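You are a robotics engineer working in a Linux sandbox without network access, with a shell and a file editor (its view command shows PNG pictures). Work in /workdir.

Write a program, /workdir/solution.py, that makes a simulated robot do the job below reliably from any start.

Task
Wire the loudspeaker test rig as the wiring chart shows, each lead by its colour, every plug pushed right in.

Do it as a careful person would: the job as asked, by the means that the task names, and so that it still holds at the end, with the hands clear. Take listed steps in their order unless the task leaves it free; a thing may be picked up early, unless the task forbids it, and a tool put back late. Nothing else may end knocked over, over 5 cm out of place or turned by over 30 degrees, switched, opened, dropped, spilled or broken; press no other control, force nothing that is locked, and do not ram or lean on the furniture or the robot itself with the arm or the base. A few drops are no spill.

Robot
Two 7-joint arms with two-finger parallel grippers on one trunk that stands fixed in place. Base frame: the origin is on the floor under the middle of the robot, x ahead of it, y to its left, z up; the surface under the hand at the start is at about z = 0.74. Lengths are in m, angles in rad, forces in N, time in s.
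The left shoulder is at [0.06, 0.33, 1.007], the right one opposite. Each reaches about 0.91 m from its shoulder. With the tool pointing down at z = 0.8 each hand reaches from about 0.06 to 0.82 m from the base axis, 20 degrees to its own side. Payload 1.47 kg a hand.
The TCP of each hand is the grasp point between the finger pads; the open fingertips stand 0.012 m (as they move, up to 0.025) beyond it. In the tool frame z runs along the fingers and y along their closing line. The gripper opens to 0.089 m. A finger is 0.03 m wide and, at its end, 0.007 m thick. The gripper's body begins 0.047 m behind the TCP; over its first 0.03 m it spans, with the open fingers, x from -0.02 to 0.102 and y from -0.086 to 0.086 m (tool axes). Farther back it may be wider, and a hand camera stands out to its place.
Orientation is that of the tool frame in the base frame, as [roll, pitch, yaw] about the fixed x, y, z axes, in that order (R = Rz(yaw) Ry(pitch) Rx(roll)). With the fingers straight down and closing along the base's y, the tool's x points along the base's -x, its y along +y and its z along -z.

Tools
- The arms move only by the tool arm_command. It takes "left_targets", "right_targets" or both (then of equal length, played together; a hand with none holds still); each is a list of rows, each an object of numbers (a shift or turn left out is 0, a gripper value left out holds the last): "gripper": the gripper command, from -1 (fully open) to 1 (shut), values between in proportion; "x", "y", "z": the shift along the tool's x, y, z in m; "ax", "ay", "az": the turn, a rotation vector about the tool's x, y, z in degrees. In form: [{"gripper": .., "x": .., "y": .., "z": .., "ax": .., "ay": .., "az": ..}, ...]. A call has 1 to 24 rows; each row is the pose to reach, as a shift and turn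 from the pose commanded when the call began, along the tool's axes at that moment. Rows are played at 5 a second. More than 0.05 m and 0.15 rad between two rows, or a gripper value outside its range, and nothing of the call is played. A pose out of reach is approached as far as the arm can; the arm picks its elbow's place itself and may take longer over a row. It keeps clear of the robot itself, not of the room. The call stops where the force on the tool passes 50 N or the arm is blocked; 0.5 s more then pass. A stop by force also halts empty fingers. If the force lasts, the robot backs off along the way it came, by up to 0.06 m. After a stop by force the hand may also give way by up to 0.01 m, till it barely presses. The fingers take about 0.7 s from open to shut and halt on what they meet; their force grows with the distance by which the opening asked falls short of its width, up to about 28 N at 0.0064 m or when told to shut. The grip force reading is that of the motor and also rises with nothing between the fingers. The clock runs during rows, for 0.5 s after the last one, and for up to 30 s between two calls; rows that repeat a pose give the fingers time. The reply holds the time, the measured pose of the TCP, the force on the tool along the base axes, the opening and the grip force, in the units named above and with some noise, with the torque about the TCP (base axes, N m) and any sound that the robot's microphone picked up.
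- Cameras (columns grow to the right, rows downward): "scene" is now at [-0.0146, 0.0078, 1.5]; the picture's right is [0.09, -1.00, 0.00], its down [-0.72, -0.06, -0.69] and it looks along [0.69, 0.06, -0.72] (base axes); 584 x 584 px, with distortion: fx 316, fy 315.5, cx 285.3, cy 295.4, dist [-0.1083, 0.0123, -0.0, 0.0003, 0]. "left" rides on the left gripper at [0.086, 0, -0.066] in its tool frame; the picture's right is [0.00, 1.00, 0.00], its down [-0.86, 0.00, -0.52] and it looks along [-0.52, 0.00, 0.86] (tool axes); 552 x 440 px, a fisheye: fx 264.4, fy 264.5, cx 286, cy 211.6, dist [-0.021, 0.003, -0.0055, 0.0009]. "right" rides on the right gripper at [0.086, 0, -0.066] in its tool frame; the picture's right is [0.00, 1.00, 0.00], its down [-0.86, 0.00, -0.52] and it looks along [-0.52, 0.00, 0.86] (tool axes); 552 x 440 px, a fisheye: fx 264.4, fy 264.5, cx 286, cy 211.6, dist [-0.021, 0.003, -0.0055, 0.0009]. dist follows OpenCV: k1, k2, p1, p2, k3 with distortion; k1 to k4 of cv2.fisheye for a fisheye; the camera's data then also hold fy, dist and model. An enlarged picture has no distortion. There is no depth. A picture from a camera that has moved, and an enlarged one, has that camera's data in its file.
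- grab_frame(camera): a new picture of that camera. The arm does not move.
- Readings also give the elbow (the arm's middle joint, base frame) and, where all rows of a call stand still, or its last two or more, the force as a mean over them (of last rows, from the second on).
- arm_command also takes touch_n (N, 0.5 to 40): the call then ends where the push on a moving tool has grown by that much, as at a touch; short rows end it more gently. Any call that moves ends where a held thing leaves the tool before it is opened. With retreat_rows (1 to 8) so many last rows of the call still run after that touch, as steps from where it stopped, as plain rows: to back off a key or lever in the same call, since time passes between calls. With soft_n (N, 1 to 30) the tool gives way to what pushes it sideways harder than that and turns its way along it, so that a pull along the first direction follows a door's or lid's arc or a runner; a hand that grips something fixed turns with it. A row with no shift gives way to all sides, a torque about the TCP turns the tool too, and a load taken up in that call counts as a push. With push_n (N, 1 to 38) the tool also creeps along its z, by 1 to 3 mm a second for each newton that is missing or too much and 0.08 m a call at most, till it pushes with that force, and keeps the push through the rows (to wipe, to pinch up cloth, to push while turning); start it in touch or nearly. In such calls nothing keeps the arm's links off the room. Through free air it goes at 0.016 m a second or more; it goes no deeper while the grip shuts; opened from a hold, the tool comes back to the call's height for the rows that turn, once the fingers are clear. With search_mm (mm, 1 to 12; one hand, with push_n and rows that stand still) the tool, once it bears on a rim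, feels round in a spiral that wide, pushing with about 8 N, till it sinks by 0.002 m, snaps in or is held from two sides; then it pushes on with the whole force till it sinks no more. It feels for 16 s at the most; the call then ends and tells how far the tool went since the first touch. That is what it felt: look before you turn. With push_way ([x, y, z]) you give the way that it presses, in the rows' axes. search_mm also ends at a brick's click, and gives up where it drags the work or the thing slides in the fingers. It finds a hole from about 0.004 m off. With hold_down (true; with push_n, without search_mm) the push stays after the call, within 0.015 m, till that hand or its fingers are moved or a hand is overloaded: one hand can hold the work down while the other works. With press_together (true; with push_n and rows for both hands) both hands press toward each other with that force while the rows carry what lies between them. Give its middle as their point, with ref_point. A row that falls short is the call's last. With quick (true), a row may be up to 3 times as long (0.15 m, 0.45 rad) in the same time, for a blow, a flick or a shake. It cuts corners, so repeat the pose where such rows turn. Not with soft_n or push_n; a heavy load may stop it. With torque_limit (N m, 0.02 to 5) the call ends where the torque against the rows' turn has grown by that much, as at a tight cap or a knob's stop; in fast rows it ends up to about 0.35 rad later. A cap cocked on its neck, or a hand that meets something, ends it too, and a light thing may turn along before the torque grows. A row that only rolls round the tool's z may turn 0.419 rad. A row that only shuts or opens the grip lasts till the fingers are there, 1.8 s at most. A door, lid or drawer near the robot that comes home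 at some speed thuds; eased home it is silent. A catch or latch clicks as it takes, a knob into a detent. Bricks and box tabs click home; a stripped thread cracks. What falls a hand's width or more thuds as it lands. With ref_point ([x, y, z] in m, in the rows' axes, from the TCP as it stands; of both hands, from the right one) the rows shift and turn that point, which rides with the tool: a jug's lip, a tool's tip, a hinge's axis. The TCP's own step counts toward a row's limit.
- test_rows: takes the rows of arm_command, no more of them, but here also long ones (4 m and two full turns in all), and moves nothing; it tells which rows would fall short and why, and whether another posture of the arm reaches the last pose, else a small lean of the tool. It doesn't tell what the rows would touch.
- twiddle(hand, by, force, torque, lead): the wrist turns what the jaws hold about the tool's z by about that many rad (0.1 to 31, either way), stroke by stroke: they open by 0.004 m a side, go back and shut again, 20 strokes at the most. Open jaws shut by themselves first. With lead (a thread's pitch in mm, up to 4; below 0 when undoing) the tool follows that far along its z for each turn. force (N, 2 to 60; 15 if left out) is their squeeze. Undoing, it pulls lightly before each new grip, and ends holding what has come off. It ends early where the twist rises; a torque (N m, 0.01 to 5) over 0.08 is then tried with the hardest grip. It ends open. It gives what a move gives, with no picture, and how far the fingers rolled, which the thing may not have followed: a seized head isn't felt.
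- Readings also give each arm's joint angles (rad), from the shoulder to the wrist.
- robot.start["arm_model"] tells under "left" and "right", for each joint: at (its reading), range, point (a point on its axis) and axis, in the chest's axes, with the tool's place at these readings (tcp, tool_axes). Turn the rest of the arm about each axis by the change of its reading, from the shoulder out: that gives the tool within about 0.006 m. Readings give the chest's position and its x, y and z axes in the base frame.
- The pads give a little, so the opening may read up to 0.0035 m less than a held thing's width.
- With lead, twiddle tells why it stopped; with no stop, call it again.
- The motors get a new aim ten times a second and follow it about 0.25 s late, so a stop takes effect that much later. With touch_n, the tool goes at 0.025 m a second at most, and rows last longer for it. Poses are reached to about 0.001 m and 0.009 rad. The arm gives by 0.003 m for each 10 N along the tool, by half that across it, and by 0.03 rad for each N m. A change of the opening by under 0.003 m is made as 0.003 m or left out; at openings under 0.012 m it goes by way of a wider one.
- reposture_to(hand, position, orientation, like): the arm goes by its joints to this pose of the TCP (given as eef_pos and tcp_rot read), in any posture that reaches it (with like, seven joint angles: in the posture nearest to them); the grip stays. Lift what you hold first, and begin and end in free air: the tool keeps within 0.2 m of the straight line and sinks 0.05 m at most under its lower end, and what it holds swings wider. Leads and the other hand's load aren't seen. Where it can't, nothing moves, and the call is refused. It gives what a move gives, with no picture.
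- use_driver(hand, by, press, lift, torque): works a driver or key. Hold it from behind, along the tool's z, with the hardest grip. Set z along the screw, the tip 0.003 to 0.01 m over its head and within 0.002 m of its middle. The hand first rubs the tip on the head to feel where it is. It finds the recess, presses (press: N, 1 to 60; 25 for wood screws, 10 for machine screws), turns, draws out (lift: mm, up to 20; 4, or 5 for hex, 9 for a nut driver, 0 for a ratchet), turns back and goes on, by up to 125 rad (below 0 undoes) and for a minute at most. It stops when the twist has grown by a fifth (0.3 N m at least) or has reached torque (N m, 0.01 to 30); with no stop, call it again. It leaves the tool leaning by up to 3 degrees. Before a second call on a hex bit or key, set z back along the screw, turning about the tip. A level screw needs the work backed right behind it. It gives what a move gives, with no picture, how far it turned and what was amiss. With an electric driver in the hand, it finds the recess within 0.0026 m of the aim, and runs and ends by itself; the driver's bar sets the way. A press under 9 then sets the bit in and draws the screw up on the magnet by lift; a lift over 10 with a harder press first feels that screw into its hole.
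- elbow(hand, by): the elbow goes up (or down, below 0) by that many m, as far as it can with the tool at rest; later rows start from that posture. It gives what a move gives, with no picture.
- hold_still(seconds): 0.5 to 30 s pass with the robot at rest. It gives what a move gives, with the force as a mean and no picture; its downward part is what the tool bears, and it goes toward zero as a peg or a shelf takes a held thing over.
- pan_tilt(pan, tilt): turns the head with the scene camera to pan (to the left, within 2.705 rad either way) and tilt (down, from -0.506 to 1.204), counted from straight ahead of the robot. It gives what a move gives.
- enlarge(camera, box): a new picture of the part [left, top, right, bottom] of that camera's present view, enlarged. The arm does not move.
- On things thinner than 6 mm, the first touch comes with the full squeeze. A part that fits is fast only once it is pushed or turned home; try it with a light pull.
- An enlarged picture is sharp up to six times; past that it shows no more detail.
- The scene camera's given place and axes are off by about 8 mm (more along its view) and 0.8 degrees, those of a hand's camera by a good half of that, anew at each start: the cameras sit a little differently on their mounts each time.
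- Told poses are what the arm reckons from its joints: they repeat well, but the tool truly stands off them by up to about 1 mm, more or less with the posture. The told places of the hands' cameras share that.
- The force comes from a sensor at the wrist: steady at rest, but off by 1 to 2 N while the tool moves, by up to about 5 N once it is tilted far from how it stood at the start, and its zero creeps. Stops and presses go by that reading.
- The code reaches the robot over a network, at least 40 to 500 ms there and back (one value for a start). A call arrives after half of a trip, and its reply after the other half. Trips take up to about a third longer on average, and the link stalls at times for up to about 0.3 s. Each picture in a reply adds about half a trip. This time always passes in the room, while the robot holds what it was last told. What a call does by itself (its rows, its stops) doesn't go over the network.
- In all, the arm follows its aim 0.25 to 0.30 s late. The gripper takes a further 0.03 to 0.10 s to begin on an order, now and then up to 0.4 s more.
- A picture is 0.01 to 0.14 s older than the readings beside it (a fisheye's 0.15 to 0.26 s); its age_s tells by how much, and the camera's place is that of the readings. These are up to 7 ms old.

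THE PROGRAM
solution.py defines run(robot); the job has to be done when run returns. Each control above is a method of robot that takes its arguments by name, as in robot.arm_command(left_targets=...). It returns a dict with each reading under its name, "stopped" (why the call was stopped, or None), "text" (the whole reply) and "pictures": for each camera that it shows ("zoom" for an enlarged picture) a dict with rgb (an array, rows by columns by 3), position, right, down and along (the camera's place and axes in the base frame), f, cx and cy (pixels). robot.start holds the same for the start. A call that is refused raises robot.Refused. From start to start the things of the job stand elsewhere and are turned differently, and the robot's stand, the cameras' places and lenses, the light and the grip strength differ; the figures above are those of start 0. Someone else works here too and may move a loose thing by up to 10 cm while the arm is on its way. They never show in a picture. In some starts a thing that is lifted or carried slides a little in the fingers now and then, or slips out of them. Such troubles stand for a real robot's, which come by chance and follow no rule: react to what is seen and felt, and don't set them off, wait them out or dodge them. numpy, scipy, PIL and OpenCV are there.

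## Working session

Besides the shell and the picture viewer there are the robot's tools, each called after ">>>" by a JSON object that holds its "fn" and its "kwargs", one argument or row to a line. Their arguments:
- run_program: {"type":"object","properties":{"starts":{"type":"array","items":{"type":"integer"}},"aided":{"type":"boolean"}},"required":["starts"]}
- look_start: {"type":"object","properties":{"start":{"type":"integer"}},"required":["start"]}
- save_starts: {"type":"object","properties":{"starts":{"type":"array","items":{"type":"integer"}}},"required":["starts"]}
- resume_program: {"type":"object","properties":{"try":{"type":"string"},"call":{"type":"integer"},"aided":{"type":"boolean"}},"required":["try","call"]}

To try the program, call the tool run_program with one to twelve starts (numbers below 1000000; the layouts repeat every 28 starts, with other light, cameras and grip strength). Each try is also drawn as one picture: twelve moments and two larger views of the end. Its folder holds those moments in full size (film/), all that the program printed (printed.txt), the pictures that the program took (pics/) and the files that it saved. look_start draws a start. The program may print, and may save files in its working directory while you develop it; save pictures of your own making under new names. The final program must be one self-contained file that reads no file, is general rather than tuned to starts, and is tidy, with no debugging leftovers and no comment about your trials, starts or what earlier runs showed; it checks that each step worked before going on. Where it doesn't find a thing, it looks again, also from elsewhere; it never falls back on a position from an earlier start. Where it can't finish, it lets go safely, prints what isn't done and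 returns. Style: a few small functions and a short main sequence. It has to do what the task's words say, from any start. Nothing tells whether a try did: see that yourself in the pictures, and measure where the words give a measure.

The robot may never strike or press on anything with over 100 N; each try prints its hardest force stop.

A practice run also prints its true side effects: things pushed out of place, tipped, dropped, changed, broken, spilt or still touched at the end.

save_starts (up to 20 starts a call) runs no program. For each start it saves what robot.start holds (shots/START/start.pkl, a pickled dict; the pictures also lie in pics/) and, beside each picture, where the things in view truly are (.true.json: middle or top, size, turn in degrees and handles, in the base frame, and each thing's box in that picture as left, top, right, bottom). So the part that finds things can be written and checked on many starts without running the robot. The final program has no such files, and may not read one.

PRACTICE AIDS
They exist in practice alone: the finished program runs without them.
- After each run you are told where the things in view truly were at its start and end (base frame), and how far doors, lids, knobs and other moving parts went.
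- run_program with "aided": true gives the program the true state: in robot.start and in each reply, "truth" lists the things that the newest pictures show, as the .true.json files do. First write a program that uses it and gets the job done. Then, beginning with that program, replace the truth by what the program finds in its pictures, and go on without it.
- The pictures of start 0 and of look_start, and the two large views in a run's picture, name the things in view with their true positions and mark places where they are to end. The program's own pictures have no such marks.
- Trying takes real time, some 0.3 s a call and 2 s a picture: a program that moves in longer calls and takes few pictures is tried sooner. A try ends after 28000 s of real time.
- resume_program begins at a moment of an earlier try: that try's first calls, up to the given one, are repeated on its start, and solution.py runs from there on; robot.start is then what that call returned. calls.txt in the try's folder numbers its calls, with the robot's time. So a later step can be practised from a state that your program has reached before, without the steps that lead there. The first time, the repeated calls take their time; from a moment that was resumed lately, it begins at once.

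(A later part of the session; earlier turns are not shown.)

```bash
cd /workdir/dev/src; cat 00_head.py 10_geometry.py 20_arm.py 30_rig.py
```

```text
"""Wire the loudspeaker test rig as its chart shows.

The rig is found in the first pictures, a hand's camera is calibrated on its
sockets and the chart is read.  Then, lead by lead, each plug is found, taken
by its barrel, stood upright over its socket, aimed by sight and pushed home.
"""
from collections import Counter, namedtuple
from contextlib import suppress
from itertools import product

import cv2
import numpy as np
from scipy.ndimage import map_coordinates
from scipy.optimize import least_squares
from scipy.spatial.transform import Rotation

UP = np.array([0.0, 0.0, 1.0])

# The rig, in its own frame: u along the row of sockets from the first one,
# v toward the chart, w up from the lids.
SOCKET_U = np.array([0, 34, 99, 133, 167, 232, 266, 300, 334, 399, 433, 467]) / 1000
LIDS = [(-0.027, 0.061, (45, 80, 135)), (0.072, 0.194, (185, 180, 160)),
        (0.205, 0.361, (45, 45, 50)), (0.372, 0.494, (115, 130, 140))]
LID_FRONT, LID_BACK, RIG_HEIGHT = -0.041, 0.058, 0.046
TABLE_Z, WALL_V = 0.74, 0.52
CHART_AXES = np.array([[1, 0, 0], [0, 0.5, 0.866], [0, -0.866, 0.5]]).T
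CHART_FOOT, CHART_SIZE = np.array([0.01, 0.30, -RIG_HEIGHT]), (0.42, 0.30)

# The plugs: metal pin, coloured barrel, black strain relief.
BARREL, RELIEF = 0.028, 0.010
Kind = namedtuple('Kind', 'rgb radius pin pin_radius')
Plug = namedtuple('Plug', 'front axis')  # the middle of the barrel's front, and the way the pin points
KINDS = {'green': Kind((30, 130, 60), 0.006, 0.014, 0.00175),
         'white': Kind((220, 220, 220), 0.006, 0.014, 0.00175),
         'yellow': Kind((210, 165, 25), 0.006, 0.014, 0.00175),
         'purple': Kind((115, 50, 160), 0.006, 0.014, 0.00175),
         'red': Kind((185, 35, 35), 0.007, 0.030, 0.0032),
         'blue': Kind((30, 80, 185), 0.007, 0.030, 0.0032)}

# The hand, in the tool frame.
CAMERA_AT = np.array([0.086, 0.0, -0.066])
CAMERA_AXES = np.array([[0, 1, 0], [-0.8563, 0, -0.5165], [-0.5165, 0, 0.8563]]).T
FINGER_END, FINGER_HALF, FULL_GAP = 0.0245, 0.015, 0.089
LEAN = np.radians(13)  # of the fingers over a plug's cord, so that the hand clears the lids with the plug upright
HAND_BALLS = np.array(
    [(0, side * y, z, r) for side in (-1, 1) for y, z, r in
     [(0.012, 0, 0.008), (0.018, -0.025, 0.015), (0.05, -0.05, 0.017), (0.022, -0.09, 0.037), (0.015, -0.125, 0.037)]]
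    + [(0, 0, -0.18, 0.045), (0, 0, -0.25, 0.05), (0.086, 0, -0.066, 0.022)])


class Trouble(Exception):
    """A step did not work."""
# ---------------------------------------------------------------- geometry

def unit(v):
    return v / np.maximum(np.linalg.norm(v, axis=-1, keepdims=True), 1e-12)


def level(heading):
    """The level unit vector at this heading."""
    return np.stack([np.cos(heading), np.sin(heading), np.zeros_like(heading)], -1)


def heading_of(v):
    return np.arctan2(v[..., 1], v[..., 0])


def wrap(angle):
    return (angle + np.pi) % (2 * np.pi) - np.pi


def tool_axes(pose):
    """A pose is x, y, z, the heading of the camera's side, and how far the fingers are swung up that way."""
    out, tilt = level(pose[..., 3]), pose[..., 4:]
    x = np.cos(tilt) * out + np.sin(tilt) * UP
    z = np.sin(tilt) * out - np.cos(tilt) * UP
    return np.stack([x, np.cross(z, x), z], -1)


def pose_with(point, at, heading, tilt):
    """The pose that brings a point of the tool frame to a place."""
    pose = np.r_[at, heading, tilt]
    return shifted(pose, -tool_axes(pose) @ point)


def shifted(pose, by):
    return pose + np.r_[by, 0, 0]


def between(start, end, step, swing):
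    """Poses on the straight way from `start` to `end`, no more than `step` metres and `swing` radians apart."""
    change = end - start
    size = max(np.linalg.norm(change[..., :3], axis=-1).max() / step,
               np.linalg.norm(change[..., 3:], axis=-1).max() / swing)
    return [start + t * change for t in np.linspace(0, 1, int(size) + 2)[1:]]


def turn(vector):
    return Rotation.from_rotvec(vector).as_matrix()


def turn_of(matrix):
    return Rotation.from_matrix(matrix).as_rotvec()


def climb(score, start, spread, rounds=7, count=160):
    """Maximise `score`, which rates many rows of parameters at once."""
    random = np.random.default_rng(0)
    mean, cover = np.array(start, float), np.diag(np.square(spread))
    for _ in range(rounds):
        tries = random.multivariate_normal(mean, cover, count, method='cholesky')
        tries[0] = mean
        best = tries[np.argsort(-score(tries))[:count // 8]]
        mean, cover = best.mean(0), 0.8 * np.cov(best.T) + 0.2 * cover
    return mean, score(mean[None])[0]


def project(picture, points):
    """The pixels at which a picture shows these points."""
    d = points - picture['position']
    x, y, z = d @ picture['right'], d @ picture['down'], d @ picture['along']
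    k, r = picture.get('dist'), np.hypot(x, y) + 1e-12
    if picture.get('model') == 'fisheye':
        t = np.arctan2(r, z)
        bent = t * np.polyval([k[3], k[2], k[1], k[0], 1], t * t)
    else:
        bent = r / np.maximum(z, 1e-6)
        if k is not None:
            bent = bent * np.polyval([k[4], k[1], k[0], 1], bent * bent)
    return np.stack([picture['cx'] + picture['f'] * bent * x / r,
                     picture['cy'] + picture.get('fy', picture['f']) * bent * y / r], -1)


def within(picture, points, border=0):
    pixels, size = project(picture, points), np.array(picture['rgb'].shape[1::-1])
    return np.all((pixels > border) & (pixels < size - 1 - border), -1)


def sample(image, pixels):
    """Values of an image at a two-dimensional array of pixels; zero outside it."""
    return cv2.remap(image, np.clip(pixels, -9, 9999).astype(np.float32), None, cv2.INTER_LINEAR)


def plane(origin, across, along, first, second):
    """A grid of points: `first` steps along `across` by column, `second` along `along` by row."""
    return origin + first[None, :, None] * across + second[:, None, None] * along


def remount(picture, error):
    """The picture with its camera shifted and turned by `error`, in the camera's axes."""
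    axes = np.column_stack([picture['right'], picture['down'], picture['along']])
    right, down, along = (axes @ turn(error[3:])).T
    return dict(picture, position=picture['position'] + axes @ error[:3], right=right, down=down, along=along)
# ---------------------------------------------------------------- arms

class Chain:
    """An arm's kinematics, for many postures at once."""

    def __init__(self, start, side):
        model, chest = start['arm_model'][side], np.array(start['chest axes'])
        self.zero, self.limits = np.array(model['at']), np.array(model['range']).T
        self.points = np.array(model['point']) @ chest + start['chest position']
        self.axes = unit(np.array(model['axis']) @ chest)
        self.tcp = np.array(model['tcp']) @ chest + start['chest position']
        self.tool = (np.array(model['tool_axes']) @ chest).T
        self.cross = np.array([np.cross(np.eye(3), axis) for axis in self.axes])

    def forward(self, q):
        """The tool's place and axes, and each joint's point and axis."""
        angle = (q - self.zero)[..., None, None]
        turns = np.eye(3) + np.sin(angle) * self.cross + (1 - np.cos(angle)) * (self.cross @ self.cross)
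        axes, shift, points, joints = np.eye(3), np.zeros((len(q), 3)), [], []
        for i in range(7):
            points.append(axes @ self.points[i] + shift)
            axes = axes @ turns[:, i]
            joints.append(axes @ self.axes[i])
            shift = points[i] - axes @ self.points[i]
        return axes @ self.tcp + shift, axes @ self.tool, np.stack(points, 1), np.stack(joints, 1)

    def follow(self, q, poses, steps=3):
        """The postures at which the least joint motion from `q` reaches these poses, and by how much they miss."""
        wanted = tool_axes(poses)
        for step in range(steps + 1):
            tcp, tool, points, joints = self.forward(q)
            miss = np.hstack([poses[:, :3] - tcp, 0.3 * turn_of(wanted @ tool.swapaxes(1, 2))])
            if step < steps:
                rates = np.concatenate([np.cross(joints, tcp[:, None] - points), 0.3 * joints], 2)
                square = rates.swapaxes(1, 2) @ rates + 3e-4 * np.eye(6)
                change = (rates @ np.linalg.solve(square, miss[..., None]))[..., 0]
                change *= np.minimum(1, 0.4 / (np.abs(change).max(1, keepdims=True) + 1e-9))
                q = np.clip(q + change, *self.limits)
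        return q, np.linalg.norm(miss, axis=1)

    def postures(self, pose):
        """Postures for a pose, with the elbow swung to several sides."""
        swings, hand = np.linspace(-1.2, 1.2, 9), self.axes[0, 2].round()
        bearing = heading_of(pose[:3] - self.points[0])
        q = np.tile([hand * bearing, 0, 0, 1.9, 0, 1.2, wrap(hand * (bearing - pose[3]))], (len(swings), 1))
        q[:, 0] += swings
        q[:, 2] -= swings
        q, miss = self.follow(q, np.tile(pose, (len(q), 1)), 16)
        return q[miss < 0.001]

    def balls(self, q):
        """Centres and radii of balls that cover the arm and the hand, without the fingertips."""
        tcp, tool, points, joints = self.forward(q)
        elbow, wrist = points[:, 3], points[:, 5]
        bend = wrist + joints[:, 4] * np.sum((elbow - wrist) * joints[:, 4], 1, keepdims=True)
        links = [elbow + 0.065 * joints[:, 3], elbow - 0.065 * joints[:, 3], (bend + wrist) / 2, wrist]
        hand = tcp[:, None] + HAND_BALLS[:, :3] @ tool.swapaxes(1, 2)
        return np.concatenate([np.stack(links, 1), hand], 1), np.r_[0.055, 0.055, 0.06, 0.06, HAND_BALLS[:, 3]]


class Arm:
    """One arm with its hand and camera."""

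    def __init__(self, robot, side):
        self.robot, self.side = robot, side
        self.chain = Chain(robot.start, side)
        self.reading = robot.start
        self.lens = robot.start['pictures'][side]
        self.mount_error, self.cast = np.zeros(6), np.ones(3)

    def read(self, name):
        return np.array(self.reading[f'{self.side}_{name}'])

    @property
    def axes(self):
        return Rotation.from_euler('xyz', self.read('tcp_rot')).as_matrix()

    @property
    def pose(self):
        x, y, z = self.axes.T
        return np.r_[self.read('eef_pos'), heading_of(np.cross(UP, y)), np.arctan2(x[2], -z[2])]

    def at(self, point):
        """Where a point of the tool frame is."""
        return self.read('eef_pos') + self.axes @ point

    def play(self, poses, gap=None, **options):
        """Run through these poses, one a row; tells whether the hand was stopped."""
        poses, tool = np.array(poses), self.axes
        steps = np.hstack([(poses[:, :3] - self.pose[:3]) @ tool, np.degrees(turn_of(tool.T @ tool_axes(poses)))])
        rows = [dict(zip(('x', 'y', 'z', 'ax', 'ay', 'az'), step)) for step in steps.tolist()]
        if gap is not None:
            rows[0]['gripper'] = float(1 - 2 * gap / FULL_GAP)
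        self.reading = self.robot.arm_command(**{f'{self.side}_targets': rows}, **options)
        return bool(self.reading['stopped'])

    def move(self, *way, gap=None, step=0.04):
        """Go straight from pose to pose and come to rest."""
        way = joined(self.pose, way)
        poses = [pose for leg in zip(way, way[1:]) for pose in between(*leg, step, 0.13)] + [way[-1]]
        for part in np.array_split(poses, (len(poses) + 21) // 22):
            q = self.read('joint angles')[None]  # DEV
            for pose in part: q = self.chain.follow(q, pose[None])[0]  # DEV
            stopped = self.play(part, gap)
            log('   move', self.side, len(part), 'off', ((self.pose - part[-1])[:3] * 1000).round(1), 'q', self.read('joint angles').round(2), 'elbow', self.read('elbow').round(2), 'unforeseen', np.abs(q[0] - self.read('joint angles')).max().round(2), 'near', NOW['near'](self))  # DEV
            if stopped or np.linalg.norm(self.pose[:3] - part[-1, :3]) > 0.015:
                raise Trouble(f'the {self.side} arm did not get there')
            gap = None

    def shift(self, by, **options):
        self.move(shifted(self.pose, by), **options)

    def feel(self, by, force, step=0.003):
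        """Go by this much or until the hand is pushed back with `force`; tells whether it was."""
        step = max(step, np.linalg.norm(by) / 23)
        return self.play(between(self.pose, shifted(self.pose, by), step, 1), touch_n=force)

    def nudge(self, by):
        """Ask for a small shift, whatever the hand is pressed against; tells whether something snapped in."""
        if self.play([shifted(self.pose, by)] * 2):
            raise Trouble(f'the {self.side} hand was stopped')
        return 'snap' in str(self.reading.get('heard'))

    def grip(self, gap):
        self.play([self.pose], gap)

    def swing(self, pose, posture):
        """Go by the joints to a pose, in the given posture."""
        try:
            self.reading = self.robot.reposture_to(
                hand=self.side, position=pose[:3].tolist(), like=posture.tolist(),
                orientation=Rotation.from_matrix(tool_axes(pose)).as_euler('xyz').tolist())
        except self.robot.Refused as refusal:
            raise Trouble(str(refusal))
        log('   swing', self.side, 'off', (self.pose - pose)[:3] * 1000, 'q', self.read('joint angles').round(2), 'dq', (self.read('joint angles') - posture).round(2), 'elbow', self.read('elbow').round(2))  # DEV
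        if self.reading['stopped']:
            raise Trouble(f'the {self.side} arm was stopped')

    def camera(self):
        """The hand's camera as the robot would tell it."""
        right, down, along = (self.axes @ CAMERA_AXES).T
        return dict(self.lens, position=self.at(CAMERA_AT), right=right, down=down, along=along)

    def snap(self, points, margin=12):
        """An enlarged picture of these points, as it comes."""
        pixels = project(remount(self.camera(), self.mount_error), np.asarray(points))
        size = np.array(self.lens['rgb'].shape[1::-1])
        half = np.clip(np.ptp(pixels, axis=0).max() / 2 + margin, 46, 200)
        middle = np.clip((pixels.min(0) + pixels.max(0)) / 2, half, size - half)
        box = np.r_[middle - half, middle + half].round().astype(int)
        return self.robot.enlarge(camera=self.side, box=box.tolist())['pictures']['zoom']

    def look(self, points, margin=12):
        """An enlarged picture of these points, with the camera's true place and its colour cast."""
        return dict(remount(self.snap(points, margin), self.mount_error), cast=self.cast)


def joined(start, way):
    """The way from `start` on, with headings that turn the short way round."""
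    way = np.vstack([start, way])
    way[:, 3] = np.unwrap(way[:, 3])
    return way
# ---------------------------------------------------------------- the rig and the room round it

class Rig:
    """The row of boxes with its sockets, and the room that is left round it."""

    def __init__(self, origin, heading):
        self.put(origin, heading)
        self.chart = CHART_FOOT - [0.05, 0, 0], CHART_SIZE[0] + 0.15
        self.filled, self.home_u = set(), 0.22

    def put(self, origin, heading):
        self.origin, self.heading, self.axes = np.array(origin), heading, turn(heading * UP)
        self.sockets = self.at(SOCKET_U[:, None] * [1, 0, 0])

    def at(self, local):
        return self.origin + np.asarray(local) @ self.axes.T

    def local(self, points):
        return (points - self.origin) @ self.axes

    def pose(self, u, v, w, heading=0.0, tilt=0.0):
        """A pose in the rig's frame; at heading 0 the camera is on the side away from the chart."""
        return np.r_[self.at([u, v, w]), self.heading - np.pi / 2 + heading, tilt]

    @property
    def home(self):
        return self.pose(self.home_u, 0.12, 0.23)

    def distance(self, points):
        """How far these points are from the table, the wall and all that stands there."""
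        def from_box(p, low, high):
            return np.linalg.norm(np.maximum(np.maximum(low - p, p - high), 0), axis=-1)
        p, (foot, width) = self.local(points), self.chart
        gaps = [p[..., 2] + RIG_HEIGHT, WALL_V - p[..., 1],
                from_box(p, [LIDS[0][0], LID_FRONT, -1], [LIDS[-1][1], LID_BACK, 0]),
                from_box(p, [LIDS[-1][1] + 0.035, -0.1, -1], [2, 1, 0]),
                from_box((p - foot) @ CHART_AXES, [0, 0, -0.15], [width, CHART_SIZE[1], 0])]
        gaps += [from_box(p, [SOCKET_U[i], 0, 0], [SOCKET_U[i], 0, 0.04]) - 0.007 for i in self.filled]
        return np.min(gaps, 0)


def nearness(arm, rig, q, miss=0):
    """How near postures come to things, the joints' ends and the end of reach: 1 is too near."""
    centres, radii = arm.chain.balls(q)
    play = np.minimum(q - arm.chain.limits[0], arm.chain.limits[1] - q)
    return np.column_stack([np.exp((radii - rig.distance(centres)) / (0.2 * radii)), np.exp(-(play - 0.01) / 0.1),
                            np.exp((q[:, 3].clip(max=0.6) - 0.25) / -0.15), np.zeros(len(q)) + miss / 0.002])


def plan(arm, rig, ways, costs=0, may_swing=True):
    """The best of these ways, which begin at one pose: its number and a posture to swing to first."""
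    ways, now = np.array([joined(arm.pose, way) for way in ways]), arm.read('joint angles')
    q, worst, limit = now[None], 0, np.maximum(1, 1.1 * nearness(arm, rig, now[None]))
    for pose in between(ways[0, 0], ways[0, 1], 0.06, 0.3):
        q, miss = arm.chain.follow(q, pose[None])
        worst = np.maximum(worst, nearness(arm, rig, q, miss))
    postures = arm.chain.postures(ways[0, 1]) if may_swing else np.zeros((0, 7))
    worst = np.vstack([worst] + [nearness(arm, rig, np.linspace(now, end, 13)[1:]).max(0) for end in postures])
    effort = np.r_[0, 0.15 + 0.1 * np.abs(postures - now).max(1, initial=0)]
    starts = np.vstack([q, postures])
    start, way = np.nonzero(np.tile(np.all(worst < limit, 1, keepdims=True), len(ways)))
    q, worst = starts[start], worst[start]
    for leg in range(1, ways.shape[1] - 1):
        for poses in between(ways[:, leg], ways[:, leg + 1], 0.06, 0.3):
            if len(q):
                q, miss = arm.chain.follow(q, poses[way])
                worst = np.maximum(worst, nearness(arm, rig, q, miss))
                start, way, q, worst = (x[np.all(worst < limit, 1)] for x in (start, way, q, worst))
    if not len(q):
        raise Trouble(f'the {arm.side} arm has no clear way')
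    cost = worst.sum(1) + effort[start] + (costs + np.zeros(len(ways)))[way]
    best = cost.argmin()
    log('  plan', cost[best].round(2), way[best], 'of', len(ways), 'swing' * bool(start[best]), {k: v for k, v in enumerate(worst[best].round(1).tolist()) if v > 0.1})  # DEV
    NOW['cost'] = cost[best], worst[best]  # DEV
    return way[best], starts[start[best]] if start[best] else None


def set_out(arm, rig, ways, costs=0, may_swing=True):
    """Go to where the ways begin, in a posture that suits the best of them; gives its number."""
    best, posture = plan(arm, rig, ways, costs, may_swing)
    if posture is not None:
        arm.swing(ways[best][0], posture)
        best, _ = plan(arm, rig, ways, costs, may_swing=False)
    if np.abs(wrap(arm.pose - ways[best][0])).max() > 0.01:
        arm.move(ways[best][0])
    return best


def park(arm, rig):
    """Take the hand up and out to its own side."""
    shoulder, pose = arm.chain.points[0], arm.pose
    above, ways = np.r_[pose[:2], max(pose[2], 1.08), pose[3:]], []
    for bearing in np.sign(shoulder[1]) * np.arange(0.6, -0.7, -0.2):
        turned = bearing - heading_of(pose[:3] - shoulder)
        ways.append([above, np.r_[shoulder + 0.38 * level(bearing) + 0.12 * UP, pose[3] + turned, 0]])
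    arm.move(*ways[set_out(arm, rig, ways, np.arange(len(ways)), may_swing=False)])


def go_home(arm, rig):
    """Bring the open hand to its place over the leads, where the upper arm leans out a little."""
    while np.linalg.norm(rig.home[:2] - arm.chain.points[0, :2]) < 0.54:
        rig.home_u += 0.01
    rise = rig.home[2] + 0.06 * (rig.local(arm.pose[:3])[1] > 0.25) - arm.pose[2]
    if rise > 0.01:
        ways = [[arm.pose, shifted(arm.pose, rise * (UP + share * rig.axes[:, 1]))] for share in (0, -0.3, 0.3)]
        arm.move(ways[set_out(arm, rig, ways, np.arange(3), may_swing=False)][1])
    set_out(arm, rig, [[rig.home]])
    if arm.read('finger_gap') < 0.08:
        arm.grip(FULL_GAP)
```

```bash
cd /workdir/dev/src; cat 40_survey.py 50_plugs.py
```

```text
# ---------------------------------------------------------------- finding the rig and reading the chart

def match_lids(pictures, step=0.005):
    """The score and the rig of the best fit of the four lids to the pictures as seen from above."""
    u, v = np.meshgrid(np.arange(-0.045, 0.51, step), np.arange(-0.06, 0.08, step))
    pattern = np.full(u.shape + (3,), 135, np.float32)
    for first, last, rgb in LIDS:
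        pattern[(u > first) & (u < last) & (v > LID_FRONT) & (v < LID_BACK)] = rgb
    vivid = np.float32(2 * np.eye(3) - 0.5)
    middle, span = np.array([0.55, 0, TABLE_Z + RIG_HEIGHT]), np.arange(-0.65, 0.65, step)
    best = -1, None
    for heading in np.radians(np.arange(-90, 90, 2.0)):
        axes = turn(heading * UP)
        grid = plane(middle, axes[:, 0], axes[:, 1], span, span)
        scores = [cv2.matchTemplate(sample(p['rgb'], project(p, grid)) @ vivid, pattern @ vivid, cv2.TM_CCOEFF_NORMED)
                  for p in pictures]
        score = np.sum(np.clip(scores, 0, 1) ** 2, 0)
        if score.max() > best[0]:
            corner = grid[np.unravel_index(score.argmax(), score.shape)]
            best = score.max(), Rig(corner - axes @ [u[0, 0], v[0, 0], 0], heading)
    return best


def find_rig(robot):
    """Where the rig roughly is; the head looks round if the first pictures do not show it."""
    pictures = list(robot.start['pictures'].values())
    for pan in (0.0, -0.5, 0.5, None):
        score, rig = match_lids(pictures)
        if score > 0.55:
            return rig
        if pan is not None:
            robot.pan_tilt(pan=pan, tilt=0.85)
            pictures = pictures[:3] + [robot.grab_frame(camera='scene')['pictures']['scene']]
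    raise Trouble('the rig was not found')


def ringness(picture, grid, radius):
    """For each point of a grid, how much the picture round it consists of rings, from 0 to 1."""
    grey = cv2.GaussianBlur(sample(picture['rgb'], project(picture, grid)).mean(2, dtype=np.float32), (0, 0), 0.7)
    n = round(radius / np.linalg.norm(grid[0, 1] - grid[0, 0]))
    band = np.ceil(np.hypot(*np.mgrid[-n:n + 1, -n:n + 1])).clip(1)

    def mean(image, mask):
        return cv2.filter2D(image, -1, np.float32(mask / mask.sum()))
    middle = mean(grey, band <= n)
    rings = sum((band == k).sum() * (mean(grey, band == k) - middle) ** 2 for k in range(1, n + 1))
    whole = cv2.erode(np.uint8(within(picture, grid)), np.uint8(band <= n), borderValue=0)
    return whole * rings / (band <= n).sum() / (mean(grey * grey, band <= n) - middle ** 2 + 20)


def find_socket(picture, guess, reach, radius=0.0085, step=0.0003):
    """The middle of the socket near `guess`, at its height, or None."""
    span = np.arange(-1, 1, step / (reach + radius)) * (reach + radius)
    score = ringness(picture, plane(guess, *np.eye(3)[:2], span, span), radius)
    row, column = np.unravel_index(score.argmax(), score.shape)
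    near = score[row - 1:row + 2, column - 1:column + 2]
    NOW['ring'] = score.max()  # DEV
    if score.max() < 0.55 or near.min() <= 0:
        return None
    fine = [(a - c) / (2 * (a - 2 * b + c)) for a, b, c in (near[1], near[:, 1])]
    return guess + np.r_[span[[column, row]] + step * np.array(fine), 0]


def find_row(pictures, rig, step=0.001):
    """Shift and turn the rig so that its sockets fall on rings."""
    u, v = np.arange(-0.06, 0.53, step), np.arange(-0.06, 0.06, step)
    score = np.max([ringness(p, plane(rig.origin, *rig.axes.T[:2], u, v), 0.0085) for p in pictures], 0)
    score = cv2.dilate(score, np.ones((3, 3)))
    across, share = np.arange(-0.044, 0.045, 0.002), SOCKET_U / SOCKET_U[-1]
    ends = np.array(list(product(np.arange(-0.03, 0.031, 0.002), np.arange(-0.018, 0.019, 0.006), across, across)))
    start, stretch, first, last = ends.T[..., None]
    columns, rows = SOCKET_U + start + stretch * (share - 0.5), first + (last - first) * share
    total = score[np.rint((rows - v[0]) / step).astype(int), np.rint((columns - u[0]) / step).astype(int)].mean(1)
    start, _, first, last = ends[total.argmax()]
    log('row', total.max(), ends[total.argmax()])  # DEV
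    if total.max() < 0.4:
        raise Trouble('the sockets were not found')
    rig.put(rig.at([start, first, 0]), rig.heading + (last - first) / SOCKET_U[-1])


def adjust(arm, rig, pictures, reach):
    """Fit the camera's mount and the sockets to the rings in the pictures; gives the misses in metres."""
    seen = []
    for picture in pictures:
        true = remount(picture, arm.mount_error)
        found = {i: find_socket(true, rig.sockets[i], reach) for i in np.flatnonzero(within(true, rig.sockets))}
        found = {i: place for i, place in found.items() if place is not None}
        if found:
            places = np.array(list(found.values()))
            scale = ((places - true['position']) @ true['along'])[:, None] / true['f']
            seen.append((picture, list(found), project(true, places), scale))
    if not seen:
        raise Trouble('the sockets were not found')

    def misses(x):
        rig.put(x[6:9], x[9])
        return np.concatenate([(project(remount(picture, x[:6]), rig.sockets[which]) - pixels) * scale
                               for picture, which, pixels, scale in seen]).ravel()
    fit = least_squares(lambda x: np.r_[misses(x) / 0.0003, x[:3] / 0.006, x[3:6] / 0.008,
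                                        (x[8] - TABLE_Z - RIG_HEIGHT) / 0.004],
                        np.r_[arm.mount_error, rig.origin, rig.heading], loss='soft_l1', x_scale=0.001)
    arm.mount_error = fit.x[:6]
    log('adjust', [len(s[1]) for s in seen], (fit.x[:6] * 1000).round(1), fit.x[6:10], np.percentile(np.abs(misses(fit.x)), [50, 90, 100]) * 1000)  # DEV
    return np.abs(misses(fit.x))


def calibrate(arm, rig):
    """Find the sockets and the true mount of the hand's camera, from several sides."""
    pictures = [arm.snap(rig.sockets[part], 40) for part in (slice(0, 4), slice(4, 8), slice(8, 12))]
    find_row([remount(p, arm.mount_error) for p in pictures], rig)
    adjust(arm, rig, pictures, 0.012)
    for u, v, w, heading, tilt in [(0.10, 0.0, 0.09, -1.2, 0), (0.15, 0.05, 0.07, 0, 1.2),
                                   (0.32, 0.05, 0.07, 0, 1.2), (0.36, 0.0, 0.09, 1.2, 0)]:
        changes = np.array(list(product([0, -0.4, 0.4, -0.8, 0.8], [1, 0.7, 0.3], [0, -0.08, 0.08])))
        ways = [[rig.home, rig.pose(u + du, v, w, heading + turned, tilt * share)] for turned, share, du in changes]
        arm.move(ways[set_out(arm, rig, ways, np.abs(changes - [0, 1, 0]) @ [2, 4, 4])][1])
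        nearest = np.argsort(np.linalg.norm(rig.sockets - arm.at([0, 0, 0.05]), axis=1))[:4]
        pictures.append(arm.snap(rig.sockets[nearest], 25))
        adjust(arm, rig, pictures, 0.012)
        arm.move(rig.home)
    misses = adjust(arm, rig, pictures, 0.003)
    dump('calib', pictures=pictures, error=arm.mount_error, origin=rig.origin, heading=rig.heading, sockets=rig.sockets)  # DEV
    if np.sum(misses < 0.001) < 30:
        raise Trouble("the hand's camera could not be calibrated")
    table = plane(rig.at([0.1, 0.08, -RIG_HEIGHT]), *rig.axes.T[:2], *np.tile(np.arange(0, 0.2, 0.004), (2, 1)))
    picture = arm.look(table.reshape(-1, 3))
    grey = np.median(sample(picture['rgb'], project(picture, table)), (0, 1))
    arm.cast = grey / grey.mean()


def chart_dots(picture, rig, step=0.001):
    """The colours and the places of the chart's twelve dots."""
    axes, u, up = rig.axes @ CHART_AXES, np.arange(-0.1, 0.56, step), np.arange(0.13, 0.25, step)
    grid = plane(rig.at(CHART_FOOT), axes[:, 0], axes[:, 1], u, up)
    discs = cv2.dilate(ringness(picture, grid, 0.014), np.ones((3, 3)))
    share = SOCKET_U / SOCKET_U[-1]
    heights = np.arange(0.14, 0.24, 0.002)
    rows = np.array([(start, width, height - rise, height + rise) for start, width, height, rise in product(
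        np.arange(-0.09, 0.14, 0.002), np.arange(0.34, 0.41, 0.003), heights, np.arange(-0.008, 0.009, 0.004))])
    columns = np.rint((rows[:, :1] + rows[:, 1:2] * share - u[0]) / step).astype(int)
    lines = np.rint((rows[:, 2:3] + (rows[:, 3:] - rows[:, 2:3]) * share - up[0]) / step).astype(int)
    best = discs[lines, columns].mean(1).argmax()
    flat = cv2.GaussianBlur(sample(picture['rgb'], project(picture, grid)), (0, 0), 2)
    log('chart', discs[lines[best], columns[best]].round(2), rows[best])  # DEV
    return flat[lines[best], columns[best]] / picture['cast'], grid[lines[best], columns[best]]


def read_chart(arm, rig):
    """Which two sockets each colour joins; also notes where the chart stands."""
    for u, tilt in (0.22, -0.8), (0.14, -0.6), (0.30, -0.6), (0.22, -0.3):
        way = [rig.home, rig.pose(u, 0.12, 0.23, 0, tilt)]
        set_out(arm, rig, [way])
        arm.move(way[1])
        picture = arm.look(rig.at([[-0.06, 0.39, 0.11], [0.54, 0.39, 0.11]]), 0)
        dump('chart', pictures=[picture], origin=rig.origin, heading=rig.heading)  # DEV
        arm.move(rig.home)
        colours, places = chart_dots(picture, rig)
        wanted = chroma(np.array([kind.rgb for kind in KINDS.values()]))
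        nearest = np.linalg.norm(chroma(colours)[:, None] - 0.85 * wanted, axis=2).argmin(1)
        wiring = {colour: np.flatnonzero(nearest == k).tolist() for k, colour in enumerate(KINDS)}
        if all(len(sockets) == 2 for sockets in wiring.values()):
            rig.chart = np.r_[rig.local(places[[0, -1]])[:, 0].mean() - 0.225, CHART_FOOT[1:]], 0.45
            return wiring
    raise Trouble('the chart could not be read')
# ---------------------------------------------------------------- seeing plugs

def chroma(rgb):
    """Colours without their brightness."""
    return (rgb + 6) / (rgb + 6).sum(-1, keepdims=True) - 1 / 3


def features(picture, colour):
    """For each pixel: how much it has this plug colour, and the logarithms of its red, green and blue."""
    rgb = cv2.GaussianBlur(picture['rgb'].astype(np.float32), (0, 0), 1.0) / np.float32(picture['cast'])
    found, wanted = chroma(rgb), chroma(np.float32(KINDS[colour].rgb))
    if colour == 'white':
        size = 2 * min(round(0.017 * picture['f'] / (picture['position'][2] - TABLE_Z)), 100) + 1
        ground = cv2.medianBlur(np.uint8(rgb.max(2).clip(0, 255)), size)
        tint = np.clip(np.log((rgb.mean(2) + 8) / (ground + 8.0)) / 0.25, -0.3, 1)
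        tint *= np.clip(2 - np.linalg.norm(found, axis=2) / 0.04, 0, 1)
    else:
        along = found @ unit(wanted)
        aside = np.linalg.norm(found - along[..., None] * unit(wanted), axis=2)
        tint = np.clip(1.8 * (along - 1.3 * aside) / np.linalg.norm(wanted), 0, 1)
    return np.dstack([tint, np.log(rgb + 8)]).astype(np.float32)


def spot_plugs(pictures, colour, middle, axes, size):
    """How much a plug seems to lie at each of many places and headings round `middle`: scores, places, headings."""
    u, v = (np.arange(-n // 2 - 34, n // 2 + 34) / 1000 for n in np.rint(np.array(size) * 1000))
    grid, headings, total = plane(middle, *axes.T[:2], u, v), np.arange(0, 2 * np.pi, np.pi / 16), []
    for picture in pictures:
        view = cv2.GaussianBlur(sample(features(picture, colour), project(picture, grid)), (0, 0), 1.2)
        view[~within(picture, grid, 3)] = np.nan
        tint, light, scores = view[..., 0], view[..., 1:].max(2), []
        for c, s in zip(np.cos(headings), np.sin(headings)):
            def at(image, *places):
                steps = [(round(34 + a * s + b * c), round(34 + a * c - b * s)) for a, b in places]
                return np.array([image[i:i + len(v) - 68:2, j:j + len(u) - 68:2] for i, j in steps])
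            barrel = at(tint, *product((-8, 0, 8), (-3.5, 3.5)))
            round_it = at(tint, (-6, 12), (6, 12), (-6, -12), (6, -12), (22, 5), (22, -5), (-21, 0))
            fill = np.clip((barrel.mean(0) + barrel.min(0)) / 2 - round_it, -0.5, 1).mean(0).clip(0)
            dark = at(light, (-21, 10), (-21, -10), (0, 0)).mean(0) - at(light, (-19, 0), (-21, 0)).mean(0)
            cord = np.fmax.reduce(at(tint, *product((-31,), (-6, -3, 0, 3, 6))), initial=0)
            scores.append(fill * np.clip(dark / 0.6, 0, 1) * np.clip(0.5 + cord, 0, 1))
        total.append(scores)
    total = np.array(total)
    total = np.nansum(total, 0) / np.isfinite(total).sum(0).clip(1)
    return total, grid[34:-34:2, 34:-34:2], headings + heading_of(axes[:, 0])


def peaks(scores, places, headings, least):
    """The separate best places of such a map, as scores and plugs."""
    best, found = scores.max(0), []
    while best.max() > least and len(found) < 6:
        where = np.unravel_index(best.argmax(), best.shape)
        axis = level(headings[scores[:, where[0], where[1]].argmax()])
        found.append((best.max(), Plug(places[where] + axis * BARREL / 2, axis)))
        best[np.linalg.norm(places - places[where], axis=2) < 0.025] = 0
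    return found


def outline(kind, fronts, axes, eye):
    """Points on the outlines of plugs as seen from `eye`, their outward normals, and which part each is of."""
    sight = unit(fronts - axes * BARREL / 2 - eye)
    away = np.sum(axes * sight, 1, keepdims=True)
    side, ahead = unit(np.cross(axes, sight)), unit(axes - away * sight)
    bulge, marks = np.sign(away) * unit(away * axes - sight), []

    def edge(part, radius, *distances):
        for distance, sign in product(distances, (-1, 1)):
            marks.append((fronts + distance * axes + sign * radius * side, sign * side, part))

    def rim(part, radius, distance, bend, facing, *shares):
        for share in np.r_[shares, np.negative(shares)]:
            rest = np.sqrt(1 - share ** 2)
            marks.append((fronts + distance * axes + radius * (share * side + bend * rest * bulge),
                          unit(bend * facing * share * np.abs(away) * side + facing * rest * ahead), part))
    edge('barrel', kind.radius, *np.linspace(-BARREL + 0.002, -0.002, 6))
    rim('front', kind.radius - 0.0005, -0.0002, 1, 1, 0.15, 0.45, 0.75)
    rim('barrel', kind.radius - 0.0005, 0.0004 - BARREL, -1, -1, 0.78, 0.88)
    rim('neck', np.where(away > 0, 0.00375, -kind.radius), -BARREL, 1, -1, 0.15, 0.45)
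    edge('relief', 0.0033, -BARREL - 0.0045)
    edge('relief', 0.0030, -BARREL - 0.0075)
    edge('pin', kind.pin_radius, *(kind.pin * np.array([0.55, 0.8])))
    rim('pin', kind.pin_radius / 2, kind.pin, 1, 1, 0.3)
    points, normals, parts = zip(*marks)
    return np.stack(points, 1), np.stack(normals, 1), np.array(parts)


def outline_steps(picture, image, kind, fronts, axes, blur):
    """By how much the image is higher inside these plugs' outlines than outside, and the part at each point."""
    points, normals, parts = outline(kind, fronts, axes, picture['position'])
    inside, outside = (sample(image, project(picture, points + sign * blur * normals)) for sign in (-1, 1))
    return (inside - outside) * within(picture, points)[..., None], parts


def lying_score(picture, image, kind, fronts, axes, blur):
    """How well the picture shows these plugs from the side, where their colour stands out."""
    step, parts = outline_steps(picture, image, kind, fronts, axes, blur)
    tint, light, any_edge = step[..., 0], step[..., 1:].mean(2), np.linalg.norm(step[..., 1:], axis=2)
    return np.select([parts == 'relief', parts == 'pin'], [np.tanh(-light / 0.5), np.tanh(any_edge / 0.5)],
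                     0.7 * np.tanh(1.2 * tint) + 0.3 * np.tanh(any_edge / 0.8)).mean(1)


def upright_score(picture, image, kind, fronts, axes, also):
    """How well the picture shows these plugs from behind: by the relief, the front's edge and one more part."""
    step, parts = outline_steps(picture, image[..., 1:], kind, fronts, axes, 0.00035)
    edge = np.linalg.norm(step, axis=2)
    edge /= edge + 0.25
    return (0.27 * np.tanh(step[:, parts == 'neck'].max(2)).mean(1) + 0.33 * edge[:, parts == 'front'].mean(1)
            + 0.12 * np.tanh(-step[:, parts == 'relief'].max(2) / 0.6).mean(1) + 0.28 * edge[:, parts == also].mean(1))


def fit_plug(pictures, colour, guess):
    """The plug that best fits the outlines in the pictures, and its score."""
    views = [(picture, features(picture, colour)) for picture in pictures]

    def plugs(x):
        axes = level(x[:, 3]) * np.cos(x[:, 4:]) - UP * np.sin(x[:, 4:])
        return x[:, :3] + axes * BARREL / 2, axes
    x = np.r_[guess.front - guess.axis * BARREL / 2, heading_of(guess.axis), np.arcsin(-guess.axis[2])]
    for blur, spread in (0.0025, 1.0), (0.0012, 0.4), (0.0005, 0.15):
        x, score = climb(lambda x: np.mean([lying_score(*view, KINDS[colour], *plugs(x), blur) for view in views], 0),
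                         x, spread * np.array([0.003, 0.003, 0.004, 0.15, 0.25]))
    front, axis = plugs(x[None])
    return score, Plug(front[0], axis[0])


def fit_held(arm, picture, colour, guess):
    """The score and the plug between the fingers, which may have slid along its axis or turned, in the tool frame."""
    image, axes, tcp = features(picture, colour), arm.axes, arm.pose[:3]

    def plugs(x):
        slide, aside, lean = x[:, :1], x[:, 1:2], x[:, 2] + np.arcsin(guess.axis[2])
        axis = np.column_stack([-np.cos(lean), 0 * lean, np.sin(lean)])
        middle = (guess.front + (slide - BARREL / 2) * guess.axis) * [1, 0, 1] + aside * [0, 1, 0]
        return middle + axis * BARREL / 2, axis

    def score(x):
        front, axis = plugs(x)
        seen = upright_score(picture, image, KINDS[colour], tcp + front @ axes.T, axis @ axes.T, 'pin')
        return seen - 0.02 * np.log1p(np.sum(np.square(x / [0.003, 0.001, 0.06]), 1))
    grid = np.array(list(product(np.arange(-0.01, 0.01, 0.0004), (-0.0008, 0, 0.0008), np.arange(-0.25, 0.25, 0.01))))
    x, best = climb(score, grid[score(grid).argmax()], [0.0003, 0.0004, 0.008], 5)
    front, axis = plugs(x[None])
    return best, Plug(front[0], axis[0])


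def standing(picture, colour, place):
    """By how much a plug stands proud in the socket at this place, or None if none is seen there."""
    heights = np.arange(-0.003, KINDS[colour].pin, 0.0002)
    fronts, axes = place + heights[:, None] * UP, np.tile(-UP, (len(heights), 1))
    scores = upright_score(picture, features(picture, colour), KINDS[colour], fronts, axes, 'barrel')
    log('  standing', colour, round(heights[scores.argmax()] * 1000, 1), round(scores.max(), 2))  # DEV
    dump('seat', pictures=[picture], colour=colour, socket=place, height=heights[scores.argmax()])  # DEV
    return heights[scores.argmax()] if scores.max() > 0.5 else None
```

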